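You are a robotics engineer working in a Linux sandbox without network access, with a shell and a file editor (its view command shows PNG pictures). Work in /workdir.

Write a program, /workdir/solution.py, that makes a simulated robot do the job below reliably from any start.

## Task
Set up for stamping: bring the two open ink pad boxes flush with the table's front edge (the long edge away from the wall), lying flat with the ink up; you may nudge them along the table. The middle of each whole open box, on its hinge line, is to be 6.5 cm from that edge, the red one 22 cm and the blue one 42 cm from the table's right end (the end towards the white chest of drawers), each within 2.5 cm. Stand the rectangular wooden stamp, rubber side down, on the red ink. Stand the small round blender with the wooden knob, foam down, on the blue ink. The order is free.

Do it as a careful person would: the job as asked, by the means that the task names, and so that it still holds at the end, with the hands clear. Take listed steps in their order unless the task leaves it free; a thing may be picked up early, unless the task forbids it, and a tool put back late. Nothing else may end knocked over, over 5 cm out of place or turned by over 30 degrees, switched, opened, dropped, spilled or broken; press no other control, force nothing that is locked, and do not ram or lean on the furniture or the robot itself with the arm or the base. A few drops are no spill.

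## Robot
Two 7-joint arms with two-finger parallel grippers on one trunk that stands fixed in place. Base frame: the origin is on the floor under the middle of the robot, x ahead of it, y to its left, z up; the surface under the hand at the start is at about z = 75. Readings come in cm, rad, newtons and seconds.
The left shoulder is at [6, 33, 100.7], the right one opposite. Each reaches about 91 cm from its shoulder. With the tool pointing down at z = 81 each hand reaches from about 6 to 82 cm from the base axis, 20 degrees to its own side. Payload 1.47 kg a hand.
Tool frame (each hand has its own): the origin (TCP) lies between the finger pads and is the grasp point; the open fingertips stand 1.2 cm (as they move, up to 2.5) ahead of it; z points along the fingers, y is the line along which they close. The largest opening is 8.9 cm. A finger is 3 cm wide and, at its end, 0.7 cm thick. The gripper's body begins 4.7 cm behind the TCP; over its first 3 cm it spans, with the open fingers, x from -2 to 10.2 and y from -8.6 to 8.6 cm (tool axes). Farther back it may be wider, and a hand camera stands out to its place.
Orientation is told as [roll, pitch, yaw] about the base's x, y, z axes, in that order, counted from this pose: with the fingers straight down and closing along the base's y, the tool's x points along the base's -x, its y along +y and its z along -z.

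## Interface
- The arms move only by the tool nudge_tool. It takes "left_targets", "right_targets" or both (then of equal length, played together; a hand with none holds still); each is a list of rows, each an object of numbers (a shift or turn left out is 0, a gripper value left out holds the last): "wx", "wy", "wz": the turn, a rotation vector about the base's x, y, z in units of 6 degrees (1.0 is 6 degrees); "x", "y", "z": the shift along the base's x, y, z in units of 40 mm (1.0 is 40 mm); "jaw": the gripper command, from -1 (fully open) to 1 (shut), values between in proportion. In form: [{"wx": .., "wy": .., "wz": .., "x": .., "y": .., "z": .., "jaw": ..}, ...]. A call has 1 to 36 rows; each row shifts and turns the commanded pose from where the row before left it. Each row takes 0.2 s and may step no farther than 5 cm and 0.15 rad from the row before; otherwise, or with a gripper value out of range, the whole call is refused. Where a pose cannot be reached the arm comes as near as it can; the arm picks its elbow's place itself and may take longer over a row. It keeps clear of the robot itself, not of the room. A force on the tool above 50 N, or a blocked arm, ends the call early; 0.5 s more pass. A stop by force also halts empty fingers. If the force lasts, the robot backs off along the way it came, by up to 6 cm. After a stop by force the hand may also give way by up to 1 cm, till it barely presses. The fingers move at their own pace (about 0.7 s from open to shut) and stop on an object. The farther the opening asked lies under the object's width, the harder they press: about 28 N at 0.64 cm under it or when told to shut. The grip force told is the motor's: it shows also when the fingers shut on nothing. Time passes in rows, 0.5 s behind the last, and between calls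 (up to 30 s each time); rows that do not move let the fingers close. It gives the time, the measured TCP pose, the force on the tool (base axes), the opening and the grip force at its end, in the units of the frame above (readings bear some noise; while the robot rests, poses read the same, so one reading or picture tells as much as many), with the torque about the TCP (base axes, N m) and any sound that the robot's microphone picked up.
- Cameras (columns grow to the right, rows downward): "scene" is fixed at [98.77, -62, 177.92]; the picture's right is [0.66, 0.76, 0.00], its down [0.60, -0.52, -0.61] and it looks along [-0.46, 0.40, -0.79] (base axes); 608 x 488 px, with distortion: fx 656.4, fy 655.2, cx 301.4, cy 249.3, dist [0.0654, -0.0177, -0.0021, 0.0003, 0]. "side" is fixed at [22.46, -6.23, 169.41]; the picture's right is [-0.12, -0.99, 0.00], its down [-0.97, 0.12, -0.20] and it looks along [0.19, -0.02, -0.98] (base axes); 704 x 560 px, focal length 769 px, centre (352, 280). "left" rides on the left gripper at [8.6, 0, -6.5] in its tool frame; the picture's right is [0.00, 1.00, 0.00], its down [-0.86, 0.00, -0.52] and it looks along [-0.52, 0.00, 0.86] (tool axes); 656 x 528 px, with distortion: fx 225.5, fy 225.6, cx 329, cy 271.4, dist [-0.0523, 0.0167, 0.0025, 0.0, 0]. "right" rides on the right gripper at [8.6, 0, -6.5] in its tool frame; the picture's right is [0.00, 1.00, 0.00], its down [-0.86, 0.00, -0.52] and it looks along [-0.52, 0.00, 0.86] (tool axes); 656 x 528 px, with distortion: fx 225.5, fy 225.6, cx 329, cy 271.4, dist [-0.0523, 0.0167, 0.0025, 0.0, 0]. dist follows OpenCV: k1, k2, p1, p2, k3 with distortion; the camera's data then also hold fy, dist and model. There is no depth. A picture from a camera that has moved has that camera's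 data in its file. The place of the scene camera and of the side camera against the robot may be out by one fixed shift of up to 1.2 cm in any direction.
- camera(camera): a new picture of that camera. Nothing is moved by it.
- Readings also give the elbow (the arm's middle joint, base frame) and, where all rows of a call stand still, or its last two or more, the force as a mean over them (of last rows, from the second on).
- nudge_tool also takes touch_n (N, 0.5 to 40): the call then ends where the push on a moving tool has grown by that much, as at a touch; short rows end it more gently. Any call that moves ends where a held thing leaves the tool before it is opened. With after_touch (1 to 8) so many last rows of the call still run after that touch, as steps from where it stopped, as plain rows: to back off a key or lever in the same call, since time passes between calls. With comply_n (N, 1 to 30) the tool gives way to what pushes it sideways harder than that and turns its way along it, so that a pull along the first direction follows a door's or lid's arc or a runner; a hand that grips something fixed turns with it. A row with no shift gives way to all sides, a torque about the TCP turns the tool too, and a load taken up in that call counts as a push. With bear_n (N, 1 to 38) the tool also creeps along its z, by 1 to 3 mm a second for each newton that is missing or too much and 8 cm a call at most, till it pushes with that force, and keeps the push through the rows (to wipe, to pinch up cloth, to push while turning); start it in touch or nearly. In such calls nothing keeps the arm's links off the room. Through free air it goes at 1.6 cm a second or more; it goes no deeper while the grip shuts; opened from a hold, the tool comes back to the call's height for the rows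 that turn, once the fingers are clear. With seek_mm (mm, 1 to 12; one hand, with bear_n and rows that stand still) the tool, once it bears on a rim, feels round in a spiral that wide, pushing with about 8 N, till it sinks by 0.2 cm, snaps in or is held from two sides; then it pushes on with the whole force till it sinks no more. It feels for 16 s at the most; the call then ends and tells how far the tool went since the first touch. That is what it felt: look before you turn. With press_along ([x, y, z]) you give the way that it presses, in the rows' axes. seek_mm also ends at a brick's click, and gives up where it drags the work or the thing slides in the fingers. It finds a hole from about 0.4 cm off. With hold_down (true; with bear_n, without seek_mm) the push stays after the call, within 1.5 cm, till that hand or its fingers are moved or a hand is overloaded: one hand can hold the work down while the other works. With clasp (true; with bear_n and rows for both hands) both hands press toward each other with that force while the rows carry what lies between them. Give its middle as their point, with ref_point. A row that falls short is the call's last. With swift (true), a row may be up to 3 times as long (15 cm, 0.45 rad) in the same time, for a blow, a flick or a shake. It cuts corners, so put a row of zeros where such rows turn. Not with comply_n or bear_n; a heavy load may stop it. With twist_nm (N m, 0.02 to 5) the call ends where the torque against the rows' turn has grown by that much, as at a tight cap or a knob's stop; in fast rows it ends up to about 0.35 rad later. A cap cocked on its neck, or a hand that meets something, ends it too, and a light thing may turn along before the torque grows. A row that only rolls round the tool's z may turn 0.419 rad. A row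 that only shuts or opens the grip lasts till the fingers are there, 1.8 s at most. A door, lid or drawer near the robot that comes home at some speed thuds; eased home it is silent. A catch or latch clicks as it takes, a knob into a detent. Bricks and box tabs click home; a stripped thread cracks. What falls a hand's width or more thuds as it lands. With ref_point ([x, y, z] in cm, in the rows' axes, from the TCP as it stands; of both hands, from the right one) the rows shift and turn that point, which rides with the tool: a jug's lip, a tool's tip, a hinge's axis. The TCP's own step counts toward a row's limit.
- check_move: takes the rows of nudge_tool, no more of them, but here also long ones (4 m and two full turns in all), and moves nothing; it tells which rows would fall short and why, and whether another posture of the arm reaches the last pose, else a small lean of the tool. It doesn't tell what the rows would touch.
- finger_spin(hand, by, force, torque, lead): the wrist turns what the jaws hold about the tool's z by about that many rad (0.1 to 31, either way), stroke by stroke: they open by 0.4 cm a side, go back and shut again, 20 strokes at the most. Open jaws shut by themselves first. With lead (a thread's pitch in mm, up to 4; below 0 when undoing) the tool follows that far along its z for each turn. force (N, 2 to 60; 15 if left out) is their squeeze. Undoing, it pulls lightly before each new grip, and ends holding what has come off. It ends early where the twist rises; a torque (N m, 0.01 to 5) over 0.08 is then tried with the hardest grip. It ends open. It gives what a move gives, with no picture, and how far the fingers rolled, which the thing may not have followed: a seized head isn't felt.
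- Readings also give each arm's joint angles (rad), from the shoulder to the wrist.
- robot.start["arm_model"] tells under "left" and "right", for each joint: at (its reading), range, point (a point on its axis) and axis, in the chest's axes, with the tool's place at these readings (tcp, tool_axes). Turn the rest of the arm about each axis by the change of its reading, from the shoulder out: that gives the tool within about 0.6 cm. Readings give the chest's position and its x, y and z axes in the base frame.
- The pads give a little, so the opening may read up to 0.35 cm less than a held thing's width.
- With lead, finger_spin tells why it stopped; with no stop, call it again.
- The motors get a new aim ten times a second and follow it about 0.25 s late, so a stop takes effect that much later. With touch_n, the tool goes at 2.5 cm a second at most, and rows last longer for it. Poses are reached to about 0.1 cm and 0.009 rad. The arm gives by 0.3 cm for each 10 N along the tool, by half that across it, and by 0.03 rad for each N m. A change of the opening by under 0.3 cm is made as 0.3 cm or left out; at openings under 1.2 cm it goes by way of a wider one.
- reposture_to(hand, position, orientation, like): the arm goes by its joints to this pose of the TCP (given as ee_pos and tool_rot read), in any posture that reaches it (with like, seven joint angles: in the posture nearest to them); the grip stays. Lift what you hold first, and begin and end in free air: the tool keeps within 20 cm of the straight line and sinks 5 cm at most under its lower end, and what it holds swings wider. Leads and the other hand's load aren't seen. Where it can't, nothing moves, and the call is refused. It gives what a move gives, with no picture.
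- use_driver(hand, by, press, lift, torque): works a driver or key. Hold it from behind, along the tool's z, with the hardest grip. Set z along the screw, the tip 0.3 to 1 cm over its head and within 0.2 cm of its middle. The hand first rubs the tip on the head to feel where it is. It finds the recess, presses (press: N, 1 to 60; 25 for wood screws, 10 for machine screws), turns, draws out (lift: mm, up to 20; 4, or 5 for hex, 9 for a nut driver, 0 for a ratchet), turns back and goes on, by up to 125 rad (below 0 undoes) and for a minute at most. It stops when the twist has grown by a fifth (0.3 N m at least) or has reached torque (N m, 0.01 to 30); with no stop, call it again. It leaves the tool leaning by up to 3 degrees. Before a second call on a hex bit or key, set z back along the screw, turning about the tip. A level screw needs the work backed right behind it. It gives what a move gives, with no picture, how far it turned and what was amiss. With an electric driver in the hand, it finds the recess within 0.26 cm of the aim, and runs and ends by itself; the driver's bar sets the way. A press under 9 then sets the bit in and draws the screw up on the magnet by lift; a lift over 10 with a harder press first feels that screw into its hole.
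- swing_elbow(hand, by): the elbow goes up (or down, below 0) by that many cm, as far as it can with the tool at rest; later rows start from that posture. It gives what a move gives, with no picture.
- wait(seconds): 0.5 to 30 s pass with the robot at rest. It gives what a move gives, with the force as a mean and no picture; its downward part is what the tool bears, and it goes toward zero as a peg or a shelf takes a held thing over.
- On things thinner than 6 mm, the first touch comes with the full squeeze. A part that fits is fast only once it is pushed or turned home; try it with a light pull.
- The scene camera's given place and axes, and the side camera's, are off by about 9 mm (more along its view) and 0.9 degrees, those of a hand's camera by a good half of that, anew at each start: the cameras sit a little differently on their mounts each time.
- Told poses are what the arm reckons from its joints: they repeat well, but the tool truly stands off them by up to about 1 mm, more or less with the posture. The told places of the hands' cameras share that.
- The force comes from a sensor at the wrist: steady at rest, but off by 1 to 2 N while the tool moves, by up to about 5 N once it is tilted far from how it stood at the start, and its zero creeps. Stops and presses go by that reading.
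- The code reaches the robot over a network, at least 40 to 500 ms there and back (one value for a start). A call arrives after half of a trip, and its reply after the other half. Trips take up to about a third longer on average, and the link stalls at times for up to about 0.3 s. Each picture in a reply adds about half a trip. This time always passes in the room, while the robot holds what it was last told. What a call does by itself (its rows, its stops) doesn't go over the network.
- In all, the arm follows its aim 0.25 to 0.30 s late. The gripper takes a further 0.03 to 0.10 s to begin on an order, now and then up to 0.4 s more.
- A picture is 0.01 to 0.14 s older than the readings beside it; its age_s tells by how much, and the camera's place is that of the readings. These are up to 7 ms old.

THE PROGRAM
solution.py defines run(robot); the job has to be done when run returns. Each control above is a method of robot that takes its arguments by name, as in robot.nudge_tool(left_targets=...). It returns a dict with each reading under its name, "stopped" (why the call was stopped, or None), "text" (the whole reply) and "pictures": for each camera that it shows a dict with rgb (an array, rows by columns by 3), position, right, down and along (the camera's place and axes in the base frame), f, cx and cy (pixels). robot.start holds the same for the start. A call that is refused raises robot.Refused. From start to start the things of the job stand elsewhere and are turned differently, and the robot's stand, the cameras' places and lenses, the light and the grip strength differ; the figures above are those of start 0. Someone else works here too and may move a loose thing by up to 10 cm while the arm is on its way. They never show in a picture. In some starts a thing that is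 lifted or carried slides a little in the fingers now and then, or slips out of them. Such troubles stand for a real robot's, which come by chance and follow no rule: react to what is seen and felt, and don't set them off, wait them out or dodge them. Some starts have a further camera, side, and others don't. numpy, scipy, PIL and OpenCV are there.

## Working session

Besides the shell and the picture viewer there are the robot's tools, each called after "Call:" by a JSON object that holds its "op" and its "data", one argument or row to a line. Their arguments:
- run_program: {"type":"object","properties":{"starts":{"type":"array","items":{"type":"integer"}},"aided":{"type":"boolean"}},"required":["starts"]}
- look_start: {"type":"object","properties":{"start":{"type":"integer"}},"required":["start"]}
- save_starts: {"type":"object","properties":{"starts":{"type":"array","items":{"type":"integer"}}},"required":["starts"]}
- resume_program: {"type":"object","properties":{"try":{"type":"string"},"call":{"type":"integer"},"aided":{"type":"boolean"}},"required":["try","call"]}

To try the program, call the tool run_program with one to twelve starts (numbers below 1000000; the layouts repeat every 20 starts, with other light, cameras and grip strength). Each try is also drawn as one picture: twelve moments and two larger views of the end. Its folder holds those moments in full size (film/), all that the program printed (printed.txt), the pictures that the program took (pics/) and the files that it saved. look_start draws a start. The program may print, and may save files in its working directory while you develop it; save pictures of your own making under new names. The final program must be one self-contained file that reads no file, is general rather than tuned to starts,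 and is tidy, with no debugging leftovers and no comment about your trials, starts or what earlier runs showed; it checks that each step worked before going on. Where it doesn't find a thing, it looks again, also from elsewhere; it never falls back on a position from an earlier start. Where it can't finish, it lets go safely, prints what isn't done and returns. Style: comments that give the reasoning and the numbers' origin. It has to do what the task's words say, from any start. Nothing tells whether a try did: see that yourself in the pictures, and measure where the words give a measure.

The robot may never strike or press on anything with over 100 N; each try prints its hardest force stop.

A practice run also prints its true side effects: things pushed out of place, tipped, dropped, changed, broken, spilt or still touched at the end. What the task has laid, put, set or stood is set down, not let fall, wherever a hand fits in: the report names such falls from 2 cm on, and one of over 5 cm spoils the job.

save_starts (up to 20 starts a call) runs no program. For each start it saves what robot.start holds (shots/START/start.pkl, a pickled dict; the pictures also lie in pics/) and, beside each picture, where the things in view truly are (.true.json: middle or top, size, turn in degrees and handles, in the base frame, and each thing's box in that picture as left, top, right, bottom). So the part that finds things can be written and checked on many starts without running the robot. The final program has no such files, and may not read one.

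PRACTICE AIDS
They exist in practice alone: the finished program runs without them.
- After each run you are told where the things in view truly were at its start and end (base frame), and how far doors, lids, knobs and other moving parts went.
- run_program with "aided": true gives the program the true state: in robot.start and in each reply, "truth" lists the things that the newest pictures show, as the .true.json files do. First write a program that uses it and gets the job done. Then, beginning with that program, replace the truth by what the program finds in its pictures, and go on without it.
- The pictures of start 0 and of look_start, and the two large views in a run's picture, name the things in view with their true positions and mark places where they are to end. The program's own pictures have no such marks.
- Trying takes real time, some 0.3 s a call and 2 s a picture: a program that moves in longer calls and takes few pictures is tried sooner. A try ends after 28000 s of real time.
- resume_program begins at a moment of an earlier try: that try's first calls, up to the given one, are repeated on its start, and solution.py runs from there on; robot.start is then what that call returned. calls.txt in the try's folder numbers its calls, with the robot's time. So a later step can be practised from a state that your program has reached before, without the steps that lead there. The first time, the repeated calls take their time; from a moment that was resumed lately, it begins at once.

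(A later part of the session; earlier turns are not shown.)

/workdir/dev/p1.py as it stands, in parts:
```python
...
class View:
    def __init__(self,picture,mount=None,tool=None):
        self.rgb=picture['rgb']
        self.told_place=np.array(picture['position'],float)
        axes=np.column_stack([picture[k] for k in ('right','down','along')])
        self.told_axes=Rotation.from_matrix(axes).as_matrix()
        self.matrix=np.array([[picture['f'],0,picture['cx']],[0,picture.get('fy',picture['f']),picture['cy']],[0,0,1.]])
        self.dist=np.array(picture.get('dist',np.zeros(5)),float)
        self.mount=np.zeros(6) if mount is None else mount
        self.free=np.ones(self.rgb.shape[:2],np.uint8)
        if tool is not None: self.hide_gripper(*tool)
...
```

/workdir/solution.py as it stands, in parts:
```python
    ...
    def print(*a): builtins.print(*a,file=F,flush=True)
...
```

```bash
mkdir -p /workdir/src; cd /workdir/src; cat > a_head.py <<'E'
"""Set up for stamping: two open ink boxes to the table's front edge, a tool on each ink.

The hand cameras are first calibrated on the two ink rectangles; the same pictures give the
table's corner. From then on the program repeats "look, do the next thing that is missing,
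look again", so a thing that someone has moved, or that has slipped, is found and done anew.

A box is too wide to be gripped whole, but its ink tray fits between the fingers, with one
finger standing in the lid. Held like that it is slid along the table.

Units: cm, rad, N. Places are in the base frame unless a comment says otherwise.
"""
from dataclasses import dataclass

import cv2
import numpy as np
from scipy.optimize import least_squares
from scipy.spatial.transform import Rotation

# ---- The job ----
INK_OF = {"stamp": "red", "blender": "blue"}
FROM_RIGHT_END = {"red": 22.0, "blue": 42.0}
# The hinge is to be 6.5 from the edge; the box's front is exactly flush at 7.2. Aim between.
FROM_FRONT_EDGE = 6.85

# ---- The things (measured sizes) ----
TABLE_Z = 75.0                       # from the robot's description; set-downs go by touch
BOX_SIZE = np.array([14.4, 11.0])    # open box: across the hinge, along the hinge
BOX_HEIGHT = 1.6
INK_Z = TABLE_Z + 1.4
LID_Z = TABLE_Z + 0.3                # floor of the open lid
INK_SIZE = np.array([6.15, 9.9])     # the coloured face, out to its rounded edge
INK_FLAT = np.array([5.8, 9.6])      # the flat part of it
INK_TO_HINGE = 3.6
TRAY_WIDTH = 7.6                     # the tray and the lid's wall next to it
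INK_TO_TRAY = 0.2                    # middle of that width, from the ink's middle
STAMP_SIZE = np.array([5.8, 3.2, 2.4])
BLENDER_RADIUS = 1.65
BLENDER_HEIGHT = 6.1
KNOB_WIDTH = 2.35
KNOB_AT = 5.0                        # height of the knob's widest part
# The blender's wood as three convex parts (disc, neck, knob), each a list of (radius, height).
BLENDER_PROFILE = (((1.6, 0.7), (1.65, 1.15), (0.65, 1.7)),
                   ((0.65, 1.7), (0.62, 2.9)),
                   ((0.62, 2.9), (1.2, 5.0), (1.1, 5.75), (0.2, 6.1)))

# ---- The robot (from its description) ----
SIDE = {"left": 1, "right": -1}
TOOL_DOWN = np.diag([-1.0, 1.0, -1.0])
FULL_OPENING = 8.9


# ======================================================================================
# Geometry
# ======================================================================================

def heading(angle):
    return np.array([np.cos(angle), np.sin(angle)])


def turn2(angle):
    return np.column_stack([heading(angle), heading(angle + np.pi / 2)])


def turn3(yaw, pitch=0.0, roll=0.0):
    return Rotation.from_euler("xyz", [roll, pitch, yaw]).as_matrix()


def wrap(angle, period=2 * np.pi):
    return (angle + period / 2) % period - period / 2


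def grid(xs, ys, z):
    x, y = np.meshgrid(xs, ys, indexing="ij")
    return np.stack([x, y, np.full(x.shape, z)], axis=-1)


def tip_reach(opening):
    """How far the fingertips stand ahead of the TCP. They swing on 5.5 cm links, which
    gives the described 1.2 cm when open and 2.5 cm when nearly shut."""
    return np.sqrt(5.5 ** 2 - (opening / 2 - 0.9) ** 2) - 3.0


@dataclass
class Rect:
    """A footprint on the table."""
    middle: np.ndarray
    yaw: float
    size: np.ndarray

    def gap(self, other):
        """Free space between two footprints along the best separating axis; < 0: overlap."""
        mine, theirs = turn2(self.yaw), turn2(other.yaw)
        axes = np.hstack([mine, theirs])
        reach = (np.abs(axes.T @ mine) @ self.size + np.abs(axes.T @ theirs) @ other.size) / 2
        return float(np.max(np.abs((other.middle - self.middle) @ axes) - reach))

    def outside(self, points):
        """How far points lie outside the nearest side; < 0: inside."""
        local = (points - self.middle) @ turn2(self.yaw)
        return np.max(np.abs(local) - np.asarray(self.size) / 2, axis=-1)


@dataclass
class Pose:
    """A box: the middle of its ink, x toward the lid. A tool: the middle of its working
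    face, z toward its top, x along the stamp's length."""
    place: np.ndarray
    axes: np.ndarray

    @property
    def xy(self):
        return self.place[:2]

    @property
    def yaw(self):
        return float(np.arctan2(self.axes[1, 0], self.axes[0, 0]))

    @property
    def lean(self):
        return float(np.arccos(np.clip(self.axes[2, 2], -1, 1)))

    def at(self, points):
        return self.place + np.asarray(points, float) @ self.axes.T

    def times(self, inner):
        return Pose(self.at(inner.place), self.axes @ inner.axes)

    def inverse(self):
        return Pose(-self.place @ self.axes, self.axes.T)


def flat_pose(xy, z, yaw):
    return Pose(np.array([xy[0], xy[1], z], float), turn3(yaw))


def climb(score, start, steps, halvings=5):
    """Pattern search. The picture scores have no usable gradient, but one broad peak."""
    best, steps = np.array(start, float), np.array(steps, float)
    top = score(best)
    for _ in range(halvings):
        for _ in range(10):
            before = top
            for step in np.vstack([np.diag(steps), -np.diag(steps)]):
                value = score(best + step)
                if value > top:
                    top, best = value, best + step
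            if top == before:
                break
        steps /= 2
    return best, top


E
cat > b_see.py <<'E'
# ======================================================================================
# Pictures
# ======================================================================================

class View:
    """One picture with its camera. `mount` is the camera's error (shift and rotation vector,
    in its own axes); `tool` and `opening` tell where the gripper hides the picture."""

    def __init__(self, picture, mount=None, tool=None, opening=None):
        self.rgb = np.asarray(picture["rgb"])
        axes = np.column_stack([picture[key] for key in ("right", "down", "along")])
        self.told = Pose(np.array(picture["position"], float),
                         Rotation.from_matrix(axes).as_matrix())
        self.matrix = np.array([[picture["f"], 0, picture["cx"]],
                                [0, picture.get("fy", picture["f"]), picture["cy"]],
                                [0, 0, 1]], float)
        self.dist = np.array(picture.get("dist", np.zeros(5)), float)
        self.tool, self.opening = tool, opening
        # Ratios of the channels don't change in a shadow, so they tell materials apart.
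        self.smooth = cv2.GaussianBlur(self.rgb.astype(np.float32), (0, 0), 0.8)
        red, green, blue = np.moveaxis(np.log(self.smooth + 4), 2, 0)
        self.yellow, self.redness = (red + green) / 2 - blue, red - green
        self.bright = np.log(self.rgb.astype(np.float32).mean(axis=2) + 4)
        self.set_mount(np.zeros(6) if mount is None else mount)

    def mounted(self, mount):
        return self.told.times(Pose(mount[:3], Rotation.from_rotvec(mount[3:]).as_matrix()))

    def set_mount(self, mount):
        self.camera = self.mounted(mount)
        self.free = np.ones(self.rgb.shape[:2], np.uint8)
        if self.tool is not None:
            self.hide_gripper()

    def hide_gripper(self):
        """Mask the fingers (3 cm wide, spreading toward their links) and the body."""
        half, tip = self.opening / 2 - 0.15, tip_reach(self.opening) + 0.25
        outline = ((half, tip), (half + 1.3, tip), (half + 4.5, -2.5), (9.5, -4.7), (half, -4.7))
        parts = [[(x, side * y, z) for x in (-1.8, 1.8) for y, z in outline] for side in (-1, 1)]
        parts.append([(x, y, z) for x in (-3, 3) for y in (-9.5, 9.5) for z in (-4.3, -7)])
        mix = np.linspace(0, 1, 8)[:, None, None, None]
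        for corners in map(np.array, parts):
            # Points along every chord, since the lens bends straight edges.
            points = (corners[:, None] * mix + corners[None] * (1 - mix)).reshape(-1, 3)
            pixels = self.project(self.tool.at(points))
            pixels = pixels[pixels[:, 0] > -5e3].astype(np.int32)
            if len(pixels):
                cv2.fillConvexPoly(self.free, cv2.convexHull(pixels), 0)

    def project(self, points):
        """Pixels of points; far outside the picture for what is behind or beside the lens."""
        local = (np.asarray(points, float) - self.camera.place) @ self.camera.axes
        depth = np.maximum(local[..., 2], 0.1)
        x, y = local[..., 0] / depth, local[..., 1] / depth
        k1, k2, p1, p2, k3 = self.dist
        r2 = x * x + y * y
        gain = 1 + r2 * (k1 + r2 * (k2 + r2 * k3))
        bent = np.stack([x * gain + 2 * p1 * x * y + p2 * (r2 + 2 * x * x),
                         y * gain + 2 * p2 * x * y + p1 * (r2 + 2 * y * y)], axis=-1)
        pixels = bent * np.diag(self.matrix)[:2] + self.matrix[:2, 2]
        pixels[(local[..., 2] < 0.5) | (r2 > 4)] = -1e4
        return pixels

    def rays(self, pixels):
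        pixels = np.asarray(pixels, float).reshape(-1, 1, 2)
        flat = cv2.undistortPoints(pixels, self.matrix, self.dist).reshape(-1, 2)
        return np.column_stack([flat, np.ones(len(flat))])

    def land(self, rays, z, camera=None):
        """Where rays meet the level z."""
        camera = camera or self.camera
        way = rays @ camera.axes.T
        length = (z - camera.place[2]) / np.minimum(way[:, 2], -1e-3)
        return camera.xy + way[:, :2] * length[:, None]

    def relevel(self, xy, z_from, z_to):
        """The place at level z_to that lies on the same line of sight as xy at z_from."""
        eye = self.camera.place
        return eye[:2] + (xy - eye[:2]) * (eye[2] - z_to) / (eye[2] - z_from)

    def sample(self, image, points):
        """An image's values at a 2-D array of points, and which of them are in view."""
        pixels = self.project(points).astype(np.float32)
        return (cv2.remap(image, pixels, None, cv2.INTER_LINEAR),
                cv2.remap(self.free, pixels, None, cv2.INTER_NEAREST) > 0)

    def steep(self, points):
        """True within 60 degrees of straight down; flatter sight is too coarse to measure."""
        way = np.asarray(points) - self.camera.place
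        return np.hypot(way[..., 0], way[..., 1]) < -1.73 * way[..., 2]

    def shows(self, point, radius):
        """Whether a thing of this radius at this point would be in plain view."""
        points = point + grid((-radius, 0, radius), (-radius, 0, radius), 0.0)
        return bool(np.all(self.sample(self.bright, points)[1] & self.steep(points)))

    def balance(self, table_points):
        """Take the camera's colour cast out: make the bare table's hue zero."""
        yellow, seen = self.sample(self.yellow, table_points)
        redness, _ = self.sample(self.redness, table_points)
        if seen.sum() < 30:
            return False
        self.yellow = self.yellow - np.median(yellow[seen])
        self.redness = self.redness - np.median(redness[seen])
        return True


# ---- Ink boxes ----

@dataclass
class InkSight:
    rect: Rect
    rays: np.ndarray        # toward the ink's outline, for the calibration


def find_ink(view, colour):
    """The ink of one colour: a strongly coloured rectangle of the right size, or None."""
    red, green, blue = np.moveaxis(view.smooth, 2, 0)
    if colour == "red":     # wood and kraft card are reddish too, but hold far more green
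        strength = red - np.maximum(green, blue)
        mask = (strength > 0.4 * red) & (strength > 15) & (green - blue < 0.25 * (red - blue))
    else:
        strength = blue - red
        mask = (strength > 0.25 * blue) & (strength > 12) & (blue > 1.08 * green)
    mask = cv2.morphologyEx(mask.astype(np.uint8), cv2.MORPH_OPEN, np.ones((3, 3)))
    _, labels, stats, middles = cv2.connectedComponentsWithStats(mask)
    blobs = [i for i in np.argsort(-stats[:, 4]) if i > 0 and stats[i, 4] >= 30]
    if not blobs:
        return None
    places = view.land(view.rays(middles[blobs]), INK_Z)
    for place in places[:6]:
        # A tool on the ink can cut it in two in the picture, so near blobs count as one.
        parts = np.array(blobs)[np.linalg.norm(places - place, axis=1) < 9]
        sight = fit_ink(view, strength, np.isin(labels, parts).astype(np.uint8))
        if sight:
            return sight
    return None


def fit_ink(view, strength, mask):
    """Fit the ink's rectangle to the line where its colour has fallen to half."""
    x, y, w, h = cv2.boundingRect(mask)
    left, top = max(x - 6, 0), max(y - 6, 0)
    window = np.s_[top:y + h + 6, left:x + w + 6]
    near = strength[window] * cv2.dilate(mask[window], np.ones((5, 5)))
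    fine = cv2.resize(near, None, fx=4, fy=4, interpolation=cv2.INTER_CUBIC)
    inked = (fine > np.median(strength[mask > 0]) / 2).astype(np.uint8)
    outline = np.vstack(cv2.findContours(inked, cv2.RETR_EXTERNAL, cv2.CHAIN_APPROX_NONE)[0])[:, 0]
    pixels = (outline[::max(1, len(outline) // 240)] + 0.5) / 4 - 0.5 + (left, top)
    rays = view.rays(pixels)
    points = view.land(rays, INK_Z)
    middle, size, degrees = cv2.minAreaRect(points.astype(np.float32))
    yaw = np.radians(degrees) + (np.pi / 2 if size[0] > size[1] else 0)
    rough = Rect(np.array(middle), wrap(yaw, np.pi), np.sort(size))
    if np.any(np.abs(rough.size / INK_SIZE - 1) > 0.2):
        return None
    # Drop the outline along the gripper, the picture's border and a tool on the ink.
    clear = cv2.erode(view.free, np.ones((5, 5)), borderValue=0)
    column, row = np.clip(np.round(pixels).astype(int), 0, np.array(clear.shape[::-1]) - 1).T
    keep = (clear[row, column] > 0) & (rough.outside(points) > -0.45)
    if keep.sum() < 40:
        return None
    fit = least_squares(lambda p: Rect(p[:2], p[2], INK_SIZE * p[3]).outside(points[keep]),
                        [*rough.middle, rough.yaw, 1.0], loss="soft_l1", f_scale=0.05)
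    rect = Rect(fit.x[:2], fit.x[2], INK_SIZE * fit.x[3])
    # All four sides must show, and be straight, or the middle is not pinned down.
    local = (points[keep] - rect.middle) @ turn2(rect.yaw)
    on_side = np.abs(np.hstack([local, -local]) - np.tile(rect.size / 2, 2)) < 0.3
    if on_side.sum(axis=0).min() < 6 or np.median(np.abs(fit.fun)) > 0.15:
        return None
    return InkSight(rect, rays[keep])


def box_pose(view, ink):
    """The box's pose from its ink. The lid, grey where the table is brown, gives the way round."""
    def grey(yaw):
        lid = flat_pose(ink.middle, LID_Z, yaw).at(grid(np.linspace(5.5, 9.5, 6),
                                                        np.linspace(-4, 4, 9), 0.0))
        yellow, seen = view.sample(view.yellow, lid)
        return np.mean(yellow[seen] < -0.12) if seen.sum() > 20 else None
    behind, before = grey(ink.yaw), grey(ink.yaw + np.pi)
    turned = behind is not None and before is not None and behind < 0.1 and before > 0.8
    return flat_pose(ink.middle, INK_Z, ink.yaw + np.pi * turned)


def calibrate(sightings):
    """Find the hand cameras' mount errors that make all pictures agree on where the inks are.
    sightings: (hand, view, landmark, InkSight). Returns the mounts and the worst misfit (cm)."""
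    hands = sorted({hand for hand, _, _, _ in sightings})
    marks = {mark: [*ink.rect.middle, ink.rect.yaw] for _, _, mark, ink in sightings}
    names = list(marks)
    spread = np.tile([0.5] * 3 + [0.01] * 3, len(hands))    # described: 5 mm, half a degree

    def misfits(x):
        mounts = x[:len(spread)].reshape(-1, 6)
        inks = x[len(spread):-2].reshape(-1, 3)
        for hand, view, mark, ink in sightings:
            pose = inks[names.index(mark)]
            points = view.land(ink.rays, INK_Z, view.mounted(mounts[hands.index(hand)]))
            yield Rect(pose[:2], pose[2], x[-2:]).outside(points)

    def residuals(x):
        # An outline counts as 8 measures (4 corners), each good to 0.05 cm. Its size is
        # left 0.1 cm of play, since blur moves the half-colour line.
        return np.concatenate([m * np.sqrt(8 / len(m)) / 0.05 for m in misfits(x)]
                              + [x[:len(spread)] / spread, (x[-2:] - INK_SIZE) / 0.1])

    x = np.concatenate([np.zeros(len(spread)), *marks.values(), INK_SIZE])
    x = least_squares(residuals, x, x_scale="jac").x
    x = least_squares(residuals, x, x_scale="jac", loss="soft_l1", f_scale=0.5).x
    worst = max(np.mean(np.abs(m)) for m in misfits(x))
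    return dict(zip(hands, x[:len(spread)].reshape(-1, 6))), worst


# ---- Table ----

class Table:
    """The table's front right corner. In its frame x runs in from the front edge and y along
    that edge from the right end."""

    def __init__(self, corner, yaw):
        self.corner, self.yaw = corner, yaw

    def to_base(self, local):
        return self.corner + np.asarray(local, float) @ turn2(self.yaw).T

    def to_local(self, xy):
        return (xy - self.corner) @ turn2(self.yaw)

    def margin(self, xy):
        """How far in from the nearer of the two edges."""
        return np.min(self.to_local(xy), axis=-1)


def bare_map(views, points):
    """For each point at table level: how many views show the table's own hue there, and how
    many show the point at all. The floor is 0.1 yellower, grey furniture as much less."""
    bare, seen = np.zeros((2, *points.shape[:2]), np.float32)
    for view in views:
        yellow, visible = view.sample(view.yellow, points)
        visible &= view.steep(points)
        bare += np.exp(-(yellow / 0.075) ** 2) * visible
        seen += visible
    return bare, seen


def find_table(views, inks):
    """The two straight lines, in front of the inks and to their right, at which the table's
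    hue ends. Merging views at table level keeps those sharp and smears all on the floor."""
    origin, cell = np.min(inks, axis=0), 0.2
    xs, ys = np.arange(-35, 30, cell), np.arange(-50, 40, cell)
    bare, seen = bare_map(views, grid(xs + origin[0], ys + origin[1], TABLE_Z))

    def strongest_rise(bare, seen, places, limit):
        count = seen.sum(axis=1)
        rise = np.convolve(bare.sum(axis=1) / (count + 30), [0.2] * 5 + [0] + [-0.2] * 5, "same")
        covered = np.convolve(count > 30, np.ones(13), "same") == 13
        rise *= covered & (places < limit)
        return rise.max(), places[rise.argmax()]

    def turned(degrees):
        warp = cv2.getRotationMatrix2D((-ys[0] / cell, -xs[0] / cell), -degrees, 1)
        return [cv2.warpAffine(image, warp, image.shape[::-1]) for image in (bare, seen)]

    def front_edge(degrees):
        return strongest_rise(*[image[:, ys > -10] for image in turned(degrees)], xs, 0)

    degrees = max(np.arange(-20, 20.1, 0.25), key=lambda d: front_edge(d)[0])
    front_rise, front = front_edge(degrees)
    rows = (xs > front + 1) & (xs < front + 30)
    end_rise, end = strongest_rise(*[image[rows].T for image in turned(degrees)], ys, -4)
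    if min(front_rise, end_rise) < 0.18:    # grain and joints in the top stay under 0.1
        return None
    return Table(origin + turn2(np.radians(degrees)) @ (front, end), np.radians(degrees))


# ---- Stamp, by the print on its top ----

def print_pattern(u, v):
    """Darkness of the print: a word of 3.75 x 1.15 cm, half ink, in a frame of 4.8 x 2.15."""
    word = np.maximum(np.abs(u) - 1.87, np.abs(v) - 0.58)
    frame = np.maximum(np.abs(u) - 2.4, np.abs(v) - 1.08)
    return 0.5 * np.clip(0.5 - word / 0.15, 0, 1) + 0.3 * np.exp(-(frame / 0.1) ** 2)


FACE = grid(np.linspace(-2.7, 2.7, 55), np.linspace(-1.4, 1.4, 29), STAMP_SIZE[2])
FACE_PRINT = print_pattern(FACE[..., 0], FACE[..., 1])
FACE_BARE = FACE_PRINT < 0.05
WORD_ROWS = np.abs(FACE[:, 0, 0]) < 1.75


def print_match(view, pose):
    """Correlation of the stamp's top, at this pose, with its print; 0 if it is hidden."""
    bright, seen = view.sample(view.bright, pose.at(FACE))
    if seen.mean() < 0.6:
        return 0.0
    # Smear the single letters into a bar, then take out shadows that cross the face.
    weight = seen.astype(np.float32)
    bright[WORD_ROWS] = (cv2.blur((bright * weight)[WORD_ROWS], (1, 7))
                         / (cv2.blur(weight[WORD_ROWS], (1, 7)) + 1e-6))
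    bare = weight * FACE_BARE.astype(np.float32)
    light = cv2.GaussianBlur(bright * bare, (0, 0), 6) / (cv2.GaussianBlur(bare, (0, 0), 6) + 1e-6)
    dark, model = (light - bright)[seen], FACE_PRINT[seen]
    dark, model = dark - dark.mean(), model - model.mean()
    # The 0.04 stands for grain, so that a faint likeness in plain wood scores low.
    return float(np.mean(dark * model) / (np.hypot(dark.std(), 0.04) * model.std()))


def find_stamp(view, table, support):
    """The stamp standing on its rubber, as (match, pose), or None. Its wood is hardly
    yellower than the table, so the print is searched for and the hue only confirms it."""
    cell, top = 0.15, TABLE_Z + STAMP_SIZE[2]
    reach = min(1.73 * (view.camera.place[2] - top), 40)
    steps = np.arange(-reach, reach, cell)
    points = grid(steps + view.camera.place[0], steps + view.camera.place[1], top)
    bright, seen = view.sample(view.bright, points)
    yellow, _ = view.sample(view.yellow, points)
    disc = cv2.getStructuringElement(cv2.MORPH_ELLIPSE, (11, 11))    # wider than the word
    dark = np.minimum(cv2.morphologyEx(bright, cv2.MORPH_BLACKHAT, disc), 0.6) * seen
    hue = cv2.blur(np.clip(yellow, -0.1, 0.4), (15, 15))
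    allowed = seen & view.steep(points) & (hue > 0.02) & (table.margin(points[..., :2]) > -4)
    patch = grid(np.arange(-21, 22) * cell, np.arange(-21, 22) * cell, 0.0)[..., :2]
    yaws, responses = np.arange(0, np.pi, np.pi / 16), []
    for yaw in yaws:
        u, v = np.moveaxis(patch @ turn2(yaw), 2, 0)
        face = (np.abs(u) < 2.75) & (np.abs(v) < 1.45)
        kernel = print_pattern(u, v)
        kernel = (kernel - kernel[face].mean()) * face
        responses.append(cv2.filter2D(dark, -1, kernel.astype(np.float32)))
    response, turn = np.max(responses, axis=0) * allowed, np.argmax(responses, axis=0)

    found = []
    for _ in range(3):
        row, column = np.unravel_index(response.argmax(), response.shape)
        if response[row, column] <= 0:
            break
        response[max(row - 20, 0):row + 20, max(column - 20, 0):column + 20] = 0
        peak = points[row, column, :2]
        z = support(view.relevel(peak, top, INK_Z + STAMP_SIZE[2]), peak)
        start = [*view.relevel(peak, top, z + STAMP_SIZE[2]), yaws[turn[row, column]]]
        best, match = climb(lambda p: print_match(view, flat_pose(p, z, p[2])),
                            start, (0.25, 0.25, 0.08), 4)
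        pose = flat_pose(best, z, best[2])
        wood = pose.at(FACE)[FACE_BARE][None]
        hue, visible = view.sample(view.yellow, wood)
        if match > 0.55 and 0.02 < np.median(hue[visible]) < 0.3:
            found.append((match, pose))
    return max(found, key=lambda item: item[0], default=None)


# ---- Blender, by its outline ----

BLENDER_PARTS = [np.array([(*(radius * heading(a)), height) for radius, height in part
                           for a in np.arange(16) * np.pi / 8]) for part in BLENDER_PROFILE]


def wood_evidence(view, table, threshold):
    """Per pixel: +1 for wood, -1 for anything else, 0 where that can't be told, which is
    behind the gripper and where the wooden floor lies behind."""
    core = (view.yellow > threshold) & (view.redness < 0.27) & (view.smooth[..., 0] > 25)
    core = cv2.morphologyEx(core.astype(np.uint8), cv2.MORPH_OPEN, np.ones((3, 3)))
    # The outline lies half way between the wood's hue and its background's; against the
    # blue ink that is far below the threshold.
    half_way = np.minimum(threshold, threshold + cv2.erode(view.yellow, np.ones((7, 7))) / 2 + 0.03)
    evidence = np.clip((view.yellow - half_way) / 0.04, -1, 1)
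    evidence[(cv2.dilate(core, np.ones((5, 5))) == 0) | (view.redness > 0.35)] = -1
    height, width = core.shape
    pixels = np.stack(np.meshgrid(np.arange(0, width, 2), np.arange(0, height, 2)), axis=-1) + 0.5
    margin = table.margin(view.land(view.rays(pixels), TABLE_Z)).reshape(pixels.shape[:2])
    on_table = cv2.resize(margin.astype(np.float32), (width, height)) > 0.4
    evidence[(evidence > 0) & ~on_table] = 0
    return evidence * view.free


class Outline:
    """Compares a thing's outline with the wood in a window of the picture around a point."""
    SIZE = 180       # pixels; enlarged, so that the fit is finer than the picture's own
    RADIUS = 6.5     # cm; holds either tool however it lies

    def __init__(self, view, evidence, parts, point):
        self.view, self.parts = view, parts
        self.middle = view.project(point[None])[0]
        depth = (point - view.camera.place) @ view.camera.axes[:, 2]
        self.zoom = self.SIZE / 2 / min(view.matrix[0, 0] * self.RADIUS / max(depth, 1), 160)
        self.per_cm = self.zoom * view.matrix[0, 0] / max(depth, 1)
        warp = np.column_stack([np.eye(2) * self.zoom, self.SIZE / 2 - self.zoom * self.middle])
        self.evidence, self.yellow = (cv2.warpAffine(image, warp, (self.SIZE, self.SIZE))
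                                      for image in (evidence, view.yellow))

    def draw(self, pose):
        mask = np.zeros((self.SIZE, self.SIZE), np.uint8)
        pixels = self.view.project(pose.at(np.vstack(self.parts)))
        pixels = np.clip((pixels - self.middle) * self.zoom + self.SIZE / 2, -999, 999)
        ends = np.cumsum([len(part) for part in self.parts])[:-1]
        for part in np.split((pixels * 16).astype(np.int32), ends):
            cv2.fillConvexPoly(mask, cv2.convexHull(part), 1, cv2.LINE_8, 4)
        return mask

    def gain(self, pose):
        """Wood covered less other things covered, in cm^2."""
        mask = self.draw(pose)
        return cv2.mean(self.evidence, mask)[0] * cv2.countNonZero(mask) / self.per_cm ** 2

    def match(self, pose, least_seen=0.6):
        """1 if the outline is full of wood and there is none around it."""
        mask = self.draw(pose)
        away = cv2.distanceTransform(1 - mask, cv2.DIST_L2, 3) / self.per_cm
        inside, around = self.evidence[mask > 0], self.evidence[(away > 0.2) & (away < 0.9)]
        if len(inside) < 50 or np.abs(inside).mean() < least_seen:
            return 0.0
        if np.median(self.yellow[mask > 0]) > 0.39:    # kraft card is 0.45, the wood 0.1 to 0.35
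            return 0.0
        return float(np.maximum(inside, 0).sum() / (np.abs(inside).sum() + np.maximum(around, 0).sum()))


def wood_blobs(view, evidence):
    """Rays toward the patches of wood that have about a tool's size."""
    _, _, stats, middles = cv2.connectedComponentsWithStats((evidence > 0).astype(np.uint8))
    for area, middle in zip(stats[1:, 4], middles[1:]):
        if area < 40:
            continue
        ray = view.rays(middle)
        point = np.append(view.land(ray, TABLE_Z + 2)[0], TABLE_Z + 2)
        distance = np.linalg.norm(point - view.camera.place)
        size = area * (distance / view.matrix[0, 0]) ** 2 / np.linalg.norm(ray) ** 3    # cm^2
        if 4 < size < 35 and view.steep(point):
            yield ray


def find_blender(view, table, support):
    """The blender standing on its foam, as (match, pose), or None."""
    evidence = wood_evidence(view, table, 0.115)    # its wood is 0.2 to 0.3 above the table
    found = []
    for ray in wood_blobs(view, evidence):
        z = support(view.land(ray, INK_Z + 3)[0], view.land(ray, TABLE_Z + 3)[0])
        xy = view.land(ray, z + 3)[0]
        outline = Outline(view, evidence, BLENDER_PARTS, np.append(xy, z + 3))
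        xy, _ = climb(lambda p: outline.gain(flat_pose(p, z, 0)), xy, (0.6, 0.6))
        pose = flat_pose(xy, z, 0)
        found.append((outline.match(pose), pose))
    return max((item for item in found if item[0] > 0.72), key=lambda item: item[0], default=None)


E
cd ../dev; cat > data.py <<'E'
import pickle,glob,cv2,numpy as np,sys,types
def module(*names):
    m=types.ModuleType('sol'); sys.modules['sol']=m
    exec(compile(''.join(open(f).read() for f in sorted(glob.glob('/workdir/src/[a-d]_*.py'))),'sol','exec'),m.__dict__); return m
S=module()
def load(d,mounts=None):
    L=pickle.load(open(d+'/log.pkl','rb'))
    for l in L:
        l['pic']['rgb']=cv2.imdecode(l['pic']['rgb'],-1)
        tool=S.Pose(np.array(l['pos']),S.turn3(*l['rot'][::-1])@S.TOOL_DOWN)
        l['view']=S.View(l['pic'],mounts and mounts[l['hand']],tool,l['w'])
    return L
DIRS=sorted(glob.glob('/workdir/runs/00[34]_start*'))
np.set_printoptions(precision=2,suppress=True,linewidth=200)
def truth_world(l):
    T=l['truth']; tab=S.Table(np.array(T['right end of the table']['top'][:2])-(13,33),0.)
    inks=[np.array(T['ink '+c]['top'][:2]) for c in ('red','blue')]
    pts=S.grid(np.arange(1,26,.5),np.arange(1,80,.5),75.); pts[...,:2]+=tab.corner; pts=pts.reshape(-1,3)
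    for k in inks: pts=pts[(np.abs(pts[:,0]-k[0]-3.6)>8.5)|(np.abs(pts[:,1]-k[1])>7)]
    sup=lambda hi,lo:76.4 if any(abs(hi[0]-k[0])<3.6 and abs(hi[1]-k[1])<5.5 for k in inks) else 75.
    return tab,inks,pts[None],sup
E
cat > t7.py <<'E'
from data import *
import time,collections
R=collections.defaultdict(list); miss=collections.Counter(); M={}; t0=time.time(); nv=0
for d in DIRS:
    L=load(d); C=[l for l in L if l['tag'].startswith('cal')]
    sg=[(l['hand'],l['view'],c,S.find_ink(l['view'],c)) for l in C for c in('red','blue')]
    M[d],worst=S.calibrate([s for s in sg if s[3]])
    for l in L:
        l['view'].set_mount(M[d][l['hand']]); assert l['view'].balance(truth_world(l)[2])
    tab,inks,_,_=truth_world(L[0]); t=S.find_table([l['view'] for l in C],inks)
    print(d[-7:],'%.2f'%worst,t and (t.to_local(tab.to_base((0,32)))-(0,32),np.degrees(t.yaw).round(2)))
    for l in L:
        if l['tag'] in('toolgrip','toolup','toolover','toolset'): continue
        v=l['view']; T=l['truth']; _,inks,_,sup=truth_world(l); nv+=1
        for name,key,f in(('stamp','wooden block stamp',S.find_stamp),('blender','foam ink blender',S.find_blender),('red','ink red',0),('blue','ink blue',0)):
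            tr=T[key]; c=np.array(tr.get('centre',tr.get('top')))
            if f: r=f(v,t,sup)
            else:
                r=S.find_ink(v,name); r=r and (1,S.box_pose(v,r.rect))
            if r is None:
                if v.shows(c,3.5 if f else 5.5) or (l['tag'][:4]==('tool' if f else 'none') or l['tag'][:3]==('none' if f else 'box')) and (l['hand']=='right')==(name in('stamp','red')): miss[name,l['tag'],l['hand']]+=1
                continue
            err=r[1].xy-c[:2]; dr=c[:2]-v.camera.xy; dr/=np.linalg.norm(dr)
            ye=0 if name=='blender' else abs(np.degrees(S.wrap(r[1].yaw-np.radians(tr['yaw']+(0 if f else 90)),np.pi if f else 2*np.pi)))
            if np.linalg.norm(err)>1 : print('  BAD',name,l['tag'],l['hand'],r[0],err)
            R[name,l['tag']].append((r[0],np.linalg.norm(err),err@dr,ye))
pickle.dump(M,open('mounts.pkl','wb'))
print((time.time()-t0)/nv)
for k in sorted(R):
    a=np.array(R[k])
    if k[0]!='blue': print(*k,len(a),'q %.2f/%.2f'%(a[:,0].min(),np.median(a[:,0])),'err %.2f/%.2f along %.2f yaw %.1f'%(np.median(a[:,1]),a[:,1].max(),np.median(a[:,2]),a[:,3].max()))
print(dict(miss))
E
python3 t7.py
```

```text
_start0 0.03 (array([-0. ,  0.7]), np.float64(0.0))
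  BAD stamp cal2 left 0.7383383837655597 [13.02 29.66]
  BAD stamp boxdown right 0.5995422627828776 [-4.97 24.33]
  BAD stamp boxgrip right 0.5619287174706237 [-4.9  24.33]
  BAD stamp boxcheck right 0.7647663578517535 [-25.63   5.88]
  BAD stamp boxhigh left 0.6944809323026857 [13.16 27.89]
  BAD stamp boxcheck left 0.6931874943110693 [-19.15  46.78]
  BAD stamp toollow left 0.5883308030306541 [-3.18 49.  ]
  BAD stamp tooldown left 0.6648151626225459 [-2.72 36.91]
  BAD stamp toolcheck left 0.5970705596023634 [21.72 16.35]
_start1 0.03 (array([0.03, 0.26]), np.float64(0.25))
  BAD stamp cal0 left 0.714790354790747 [19.12 26.39]
  BAD stamp cal2 left 0.7651281760521507 [18.29 28.49]
  BAD stamp boxdown right 0.5888073426157261 [ 1.89 22.92]
  BAD stamp boxcheck right 0.5707437754126176 [-13.41  11.98]
  BAD stamp boxhigh left 0.7152706397834117 [18.54 26.46]
  BAD stamp boxlow left 0.7620396139242726 [11.88 26.6 ]
  BAD stamp boxcheck left 0.6942614381322606 [-6.79 52.82]
  BAD stamp tooldown left 0.5776661183907053 [ 6.32 39.88]
start22 0.02 (array([ 0.1, -0. ]), np.float64(0.0))
  BAD stamp cal2 left 0.7518138744386084 [12.2  17.04]
  BAD stamp boxdown right 0.5619085734580388 [-9.63 17.63]
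  BAD stamp boxend right 0.5825507258547648 [-15.31   5.8 ]
  BAD stamp boxhigh left 0.7555291682114251 [-17.7   45.75]
  BAD stamp boxlow left 0.5554366645136317 [ 3.47 20.17]
  BAD stamp boxcheck left 0.7514533313673835 [-17.48  45.55]
  BAD stamp toolhigh left 0.6707398015207101 [-3.51 33.63]
  BAD stamp toollow left 0.5921303022032997 [ 0.69 41.9 ]
start23 0.03 (array([ 0.04, -0.21]), np.float64(-0.5))
  BAD stamp cal0 left 0.710428003447657 [20.62 30.67]
  BAD stamp cal1 left 0.7794654859613301 [15.28 31.42]
  BAD stamp boxdown right 0.5794492699917957 [ 3.48 28.3 ]
  BAD stamp boxgrip right 0.5712903535679201 [ 4.2  23.85]
  BAD stamp boxhigh left 0.7182740402911159 [17.   30.79]
  BAD stamp boxlow left 0.5576433127126929 [11.12 35.79]
  BAD stamp boxcheck left 0.7238757125947367 [13.16 30.55]
  BAD stamp toolhigh left 0.615445162946032 [ 8.09 32.23]
  BAD stamp toollow left 0.6294753503317652 [ 8.27 32.07]
  BAD stamp toolcheck left 0.7138050294802228 [23.5  11.11]
start24 0.03 (array([-0. ,  0.1]), np.float64(0.0))
  BAD stamp cal2 left 0.7353383141422526 [20.62 23.96]
  BAD stamp boxdown right 0.5741172994731637 [ 3.83 15.23]
  BAD stamp boxcheck right 0.5560203807651588 [-11.8    7.33]
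  BAD stamp boxhigh left 0.709208297082206 [20.64 21.93]
  BAD stamp boxgrip left 0.5714406123040991 [11.38 25.68]
  BAD stamp boxcheck left 0.7050525280779613 [-5.52 45.95]
  BAD stamp toolhigh left 0.6202194068229612 [ 5.04 32.6 ]
  BAD stamp toollow left 0.6019185240739721 [ 4.45 32.58]
  BAD stamp tooldown left 0.6094252669771976 [ 5.25 32.42]
start25 0.04 (array([ 0.1, -0.1]), np.float64(0.0))
  BAD stamp cal0 left 0.6999768320845855 [21.2  22.53]
  BAD stamp boxdown right 0.5831773111193266 [ 3.9  17.63]
  BAD stamp boxend right 0.5668775615973735 [-7.17 14.02]
  BAD stamp boxhigh left 0.7158108084249933 [16.42 22.66]
  BAD stamp boxlow left 0.5799087071610433 [11.73 28.  ]
  BAD stamp boxcheck left 0.6571299034314672 [-0.44 44.88]
  BAD stamp toollow right 0.5814117812113005 [-4.11  9.84]
  BAD stamp toollow left 0.5634429906498702 [ 9.84 33.97]
  BAD stamp tooldown left 0.5983852925564106 [ 9.97 36.04]
start26 0.05 (array([0.16, 0.13]), np.float64(-0.25))
  BAD stamp cal2 left 0.7571304380034087 [10.83 25.3 ]
  BAD stamp boxlow right 0.7731117123098538 [-0.73  7.62]
  BAD stamp boxdown right 0.6114498370157578 [-2.08 19.01]
  BAD stamp boxgrip right 0.5758835101134534 [-1.98 18.98]
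  BAD stamp boxhigh left 0.7108973757208727 [12.13 23.36]
  BAD stamp boxlow left 0.7600273738217193 [ 8.43 23.28]
  BAD stamp boxcheck left 0.702141040992144 [ 8.51 23.45]
  BAD stamp toolhigh left 0.6215915991622349 [22.24 54.89]
  BAD stamp toollow left 0.60037228034513 [11.96 35.14]
  BAD stamp toolcheck left 0.712111139330475 [23.91 10.84]
start27 0.03 (array([ 0.1, -0.1]), np.float64(0.0))
  BAD stamp cal0 left 0.7262934052104638 [11.55 20.22]
  BAD stamp cal2 left 0.7266446441225095 [15.25 22.11]
  BAD stamp boxlow right 0.7078350270531388 [-2.04  7.33]
  BAD stamp boxhigh left 0.7473132238733174 [15.21 20.23]
  BAD stamp boxlow left 0.5710260336509837 [ 5.82 24.7 ]
  BAD stamp boxcheck left 0.6032665067902072 [ 6.41 25.72]
  BAD stamp toolhigh left 0.7435113378102296 [23.13 35.9 ]
  BAD stamp toollow left 0.6944702938544735 [23.09 35.35]
  BAD stamp tooldown left 0.6189067258914036 [22.44 37.84]
  BAD stamp toolcheck left 0.6073528104756202 [21.19 16.6 ]
start28 0.04 (array([0.1, 0.1]), np.float64(0.0))
  BAD stamp cal0 left 0.7067571961806639 [13.1  22.26]
  BAD stamp cal1 left 0.6788847528901127 [-1.1   3.73]
  BAD stamp cal2 left 0.7233259167551307 [12.72 24.29]
  BAD stamp boxhigh left 0.7158909011010831 [ 8.23 22.29]
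  BAD stamp boxcheck left 0.7409847064117541 [-15.68  46.35]
  BAD stamp toollow left 0.569290739637798 [ 2.29 35.12]
  BAD stamp tooldown left 0.6605231642804095 [ 2.84 37.41]
  BAD stamp toolcheck left 0.6940252368938119 [23.08 10.94]
start29 0.06 (array([ 0.06, -0.05]), np.float64(-0.25))
  BAD stamp cal0 left 0.6959881454353744 [16.04 21.69]
  BAD stamp boxcheck right 0.7516223416864777 [0.37 2.79]
  BAD stamp boxcheck left 0.7341924501682756 [-13.83  47.81]
  BAD stamp toolhigh left 0.6524616860399652 [24.1  23.86]
  BAD stamp tooldown left 0.6200107899399533 [ 1.66 38.14]
  BAD stamp toolcheck left 0.7161174793836479 [23.88 11.14]
start30 0.06 (array([-0. ,  0.2]), np.float64(0.0))
  BAD stamp cal2 right 0.6012625433117924 [-0.9   2.57]
  BAD stamp cal0 left 0.7216451534922328 [-18.12  54.34]
  BAD stamp cal2 left 0.6458955328460447 [-18.31  53.63]
  BAD stamp boxcheck right 0.5634969454014823 [-17.69  10.  ]
  BAD stamp boxhigh left 0.6139700595448968 [14.71 35.14]
  BAD stamp boxgrip left 0.6396690999343169 [-15.71  42.69]
  BAD stamp boxcheck left 0.7616365878450876 [-17.5   54.45]
  BAD stamp toolhigh left 0.6134159547659122 [-1.28 39.15]
  BAD stamp toollow left 0.5915566457380681 [-0.34 42.3 ]
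  BAD stamp tooldown left 0.7155999042964364 [-0.19 44.85]
0.2055955626606162
blender boxcheck 9 q 0.88/0.91 err 0.16/0.25 along -0.12 yaw 0.0
blender boxhigh 6 q 0.95/0.97 err 0.11/0.15 along 0.03 yaw 0.0
blender cal0 10 q 0.94/0.97 err 0.10/0.23 along -0.08 yaw 0.0
blender cal1 15 q 0.96/0.98 err 0.12/0.22 along -0.06 yaw 0.0
blender cal2 4 q 0.98/0.98 err 0.08/0.17 along -0.06 yaw 0.0
blender toolcheck 11 q 0.94/0.96 err 0.09/0.17 along 0.01 yaw 0.0
blender tooldown 11 q 0.86/0.95 err 0.04/0.19 along -0.01 yaw 0.0
blender toolhigh 11 q 0.97/0.98 err 0.06/0.14 along -0.02 yaw 0.0
blender toollow 11 q 0.95/0.97 err 0.04/0.14 along -0.02 yaw 0.0
red boxcheck 11 q 1.00/1.00 err 0.11/0.20 along -0.00 yaw 0.4
red boxdown 11 q 1.00/1.00 err 0.15/0.28 along -0.03 yaw 0.4
red boxend 11 q 1.00/1.00 err 0.15/0.45 along 0.04 yaw 0.7
red boxgrip 11 q 1.00/1.00 err 0.14/0.28 along -0.03 yaw 0.6
red boxhigh 11 q 1.00/1.00 err 0.14/0.18 along -0.03 yaw 0.3
red boxlow 12 q 1.00/1.00 err 0.12/0.23 along 0.02 yaw 0.3
red cal0 11 q 1.00/1.00 err 0.14/0.20 along -0.05 yaw 0.4
red cal1 22 q 1.00/1.00 err 0.13/0.20 along 0.07 yaw 0.4
red cal2 19 q 1.00/1.00 err 0.14/0.21 along 0.01 yaw 0.4
red final 18 q 1.00/1.00 err 0.16/0.26 along 0.03 yaw 1.2
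red toolcheck 11 q 1.00/1.00 err 0.12/0.23 along -0.02 yaw 0.5
red toolhigh 6 q 1.00/1.00 err 0.13/0.18 along 0.09 yaw 0.8
red toollow 1 q 1.00/1.00 err 0.08/0.08 along 0.05 yaw 0.1
stamp boxcheck 18 q 0.56/0.71 err 29.89/57.19 along -22.02 yaw 83.4
stamp boxdown 7 q 0.56/0.58 err 20.09/28.51 along -20.09 yaw 86.3
stamp boxend 2 q 0.57/0.57 err 16.06/16.37 along -15.71 yaw 21.3
stamp boxgrip 5 q 0.56/0.57 err 24.82/45.48 along -24.81 yaw 88.0
stamp boxhigh 21 q 0.61/0.79 err 0.35/49.06 along -0.09 yaw 89.0
stamp boxlow 8 q 0.56/0.64 err 25.07/37.48 along -21.90 yaw 66.0
stamp cal0 18 q 0.70/0.84 err 0.21/57.28 along -0.12 yaw 89.0
stamp cal1 19 q 0.68/0.90 err 0.19/34.94 along 0.04 yaw 75.1
stamp cal2 16 q 0.60/0.76 err 11.84/56.67 along -8.34 yaw 85.7
stamp final 18 q 0.83/0.87 err 0.14/0.23 along 0.10 yaw 0.6
stamp toolcheck 17 q 0.60/0.90 err 0.17/27.18 along -0.02 yaw 90.0
stamp tooldown 19 q 0.58/0.84 err 0.39/44.85 along -0.09 yaw 74.2
stamp toolhigh 18 q 0.61/0.90 err 0.17/59.22 along 0.00 yaw 88.3
stamp toollow 21 q 0.56/0.83 err 0.26/49.10 along -0.05 yaw 82.2
{('blender', 'cal2', 'left'): 1}
```

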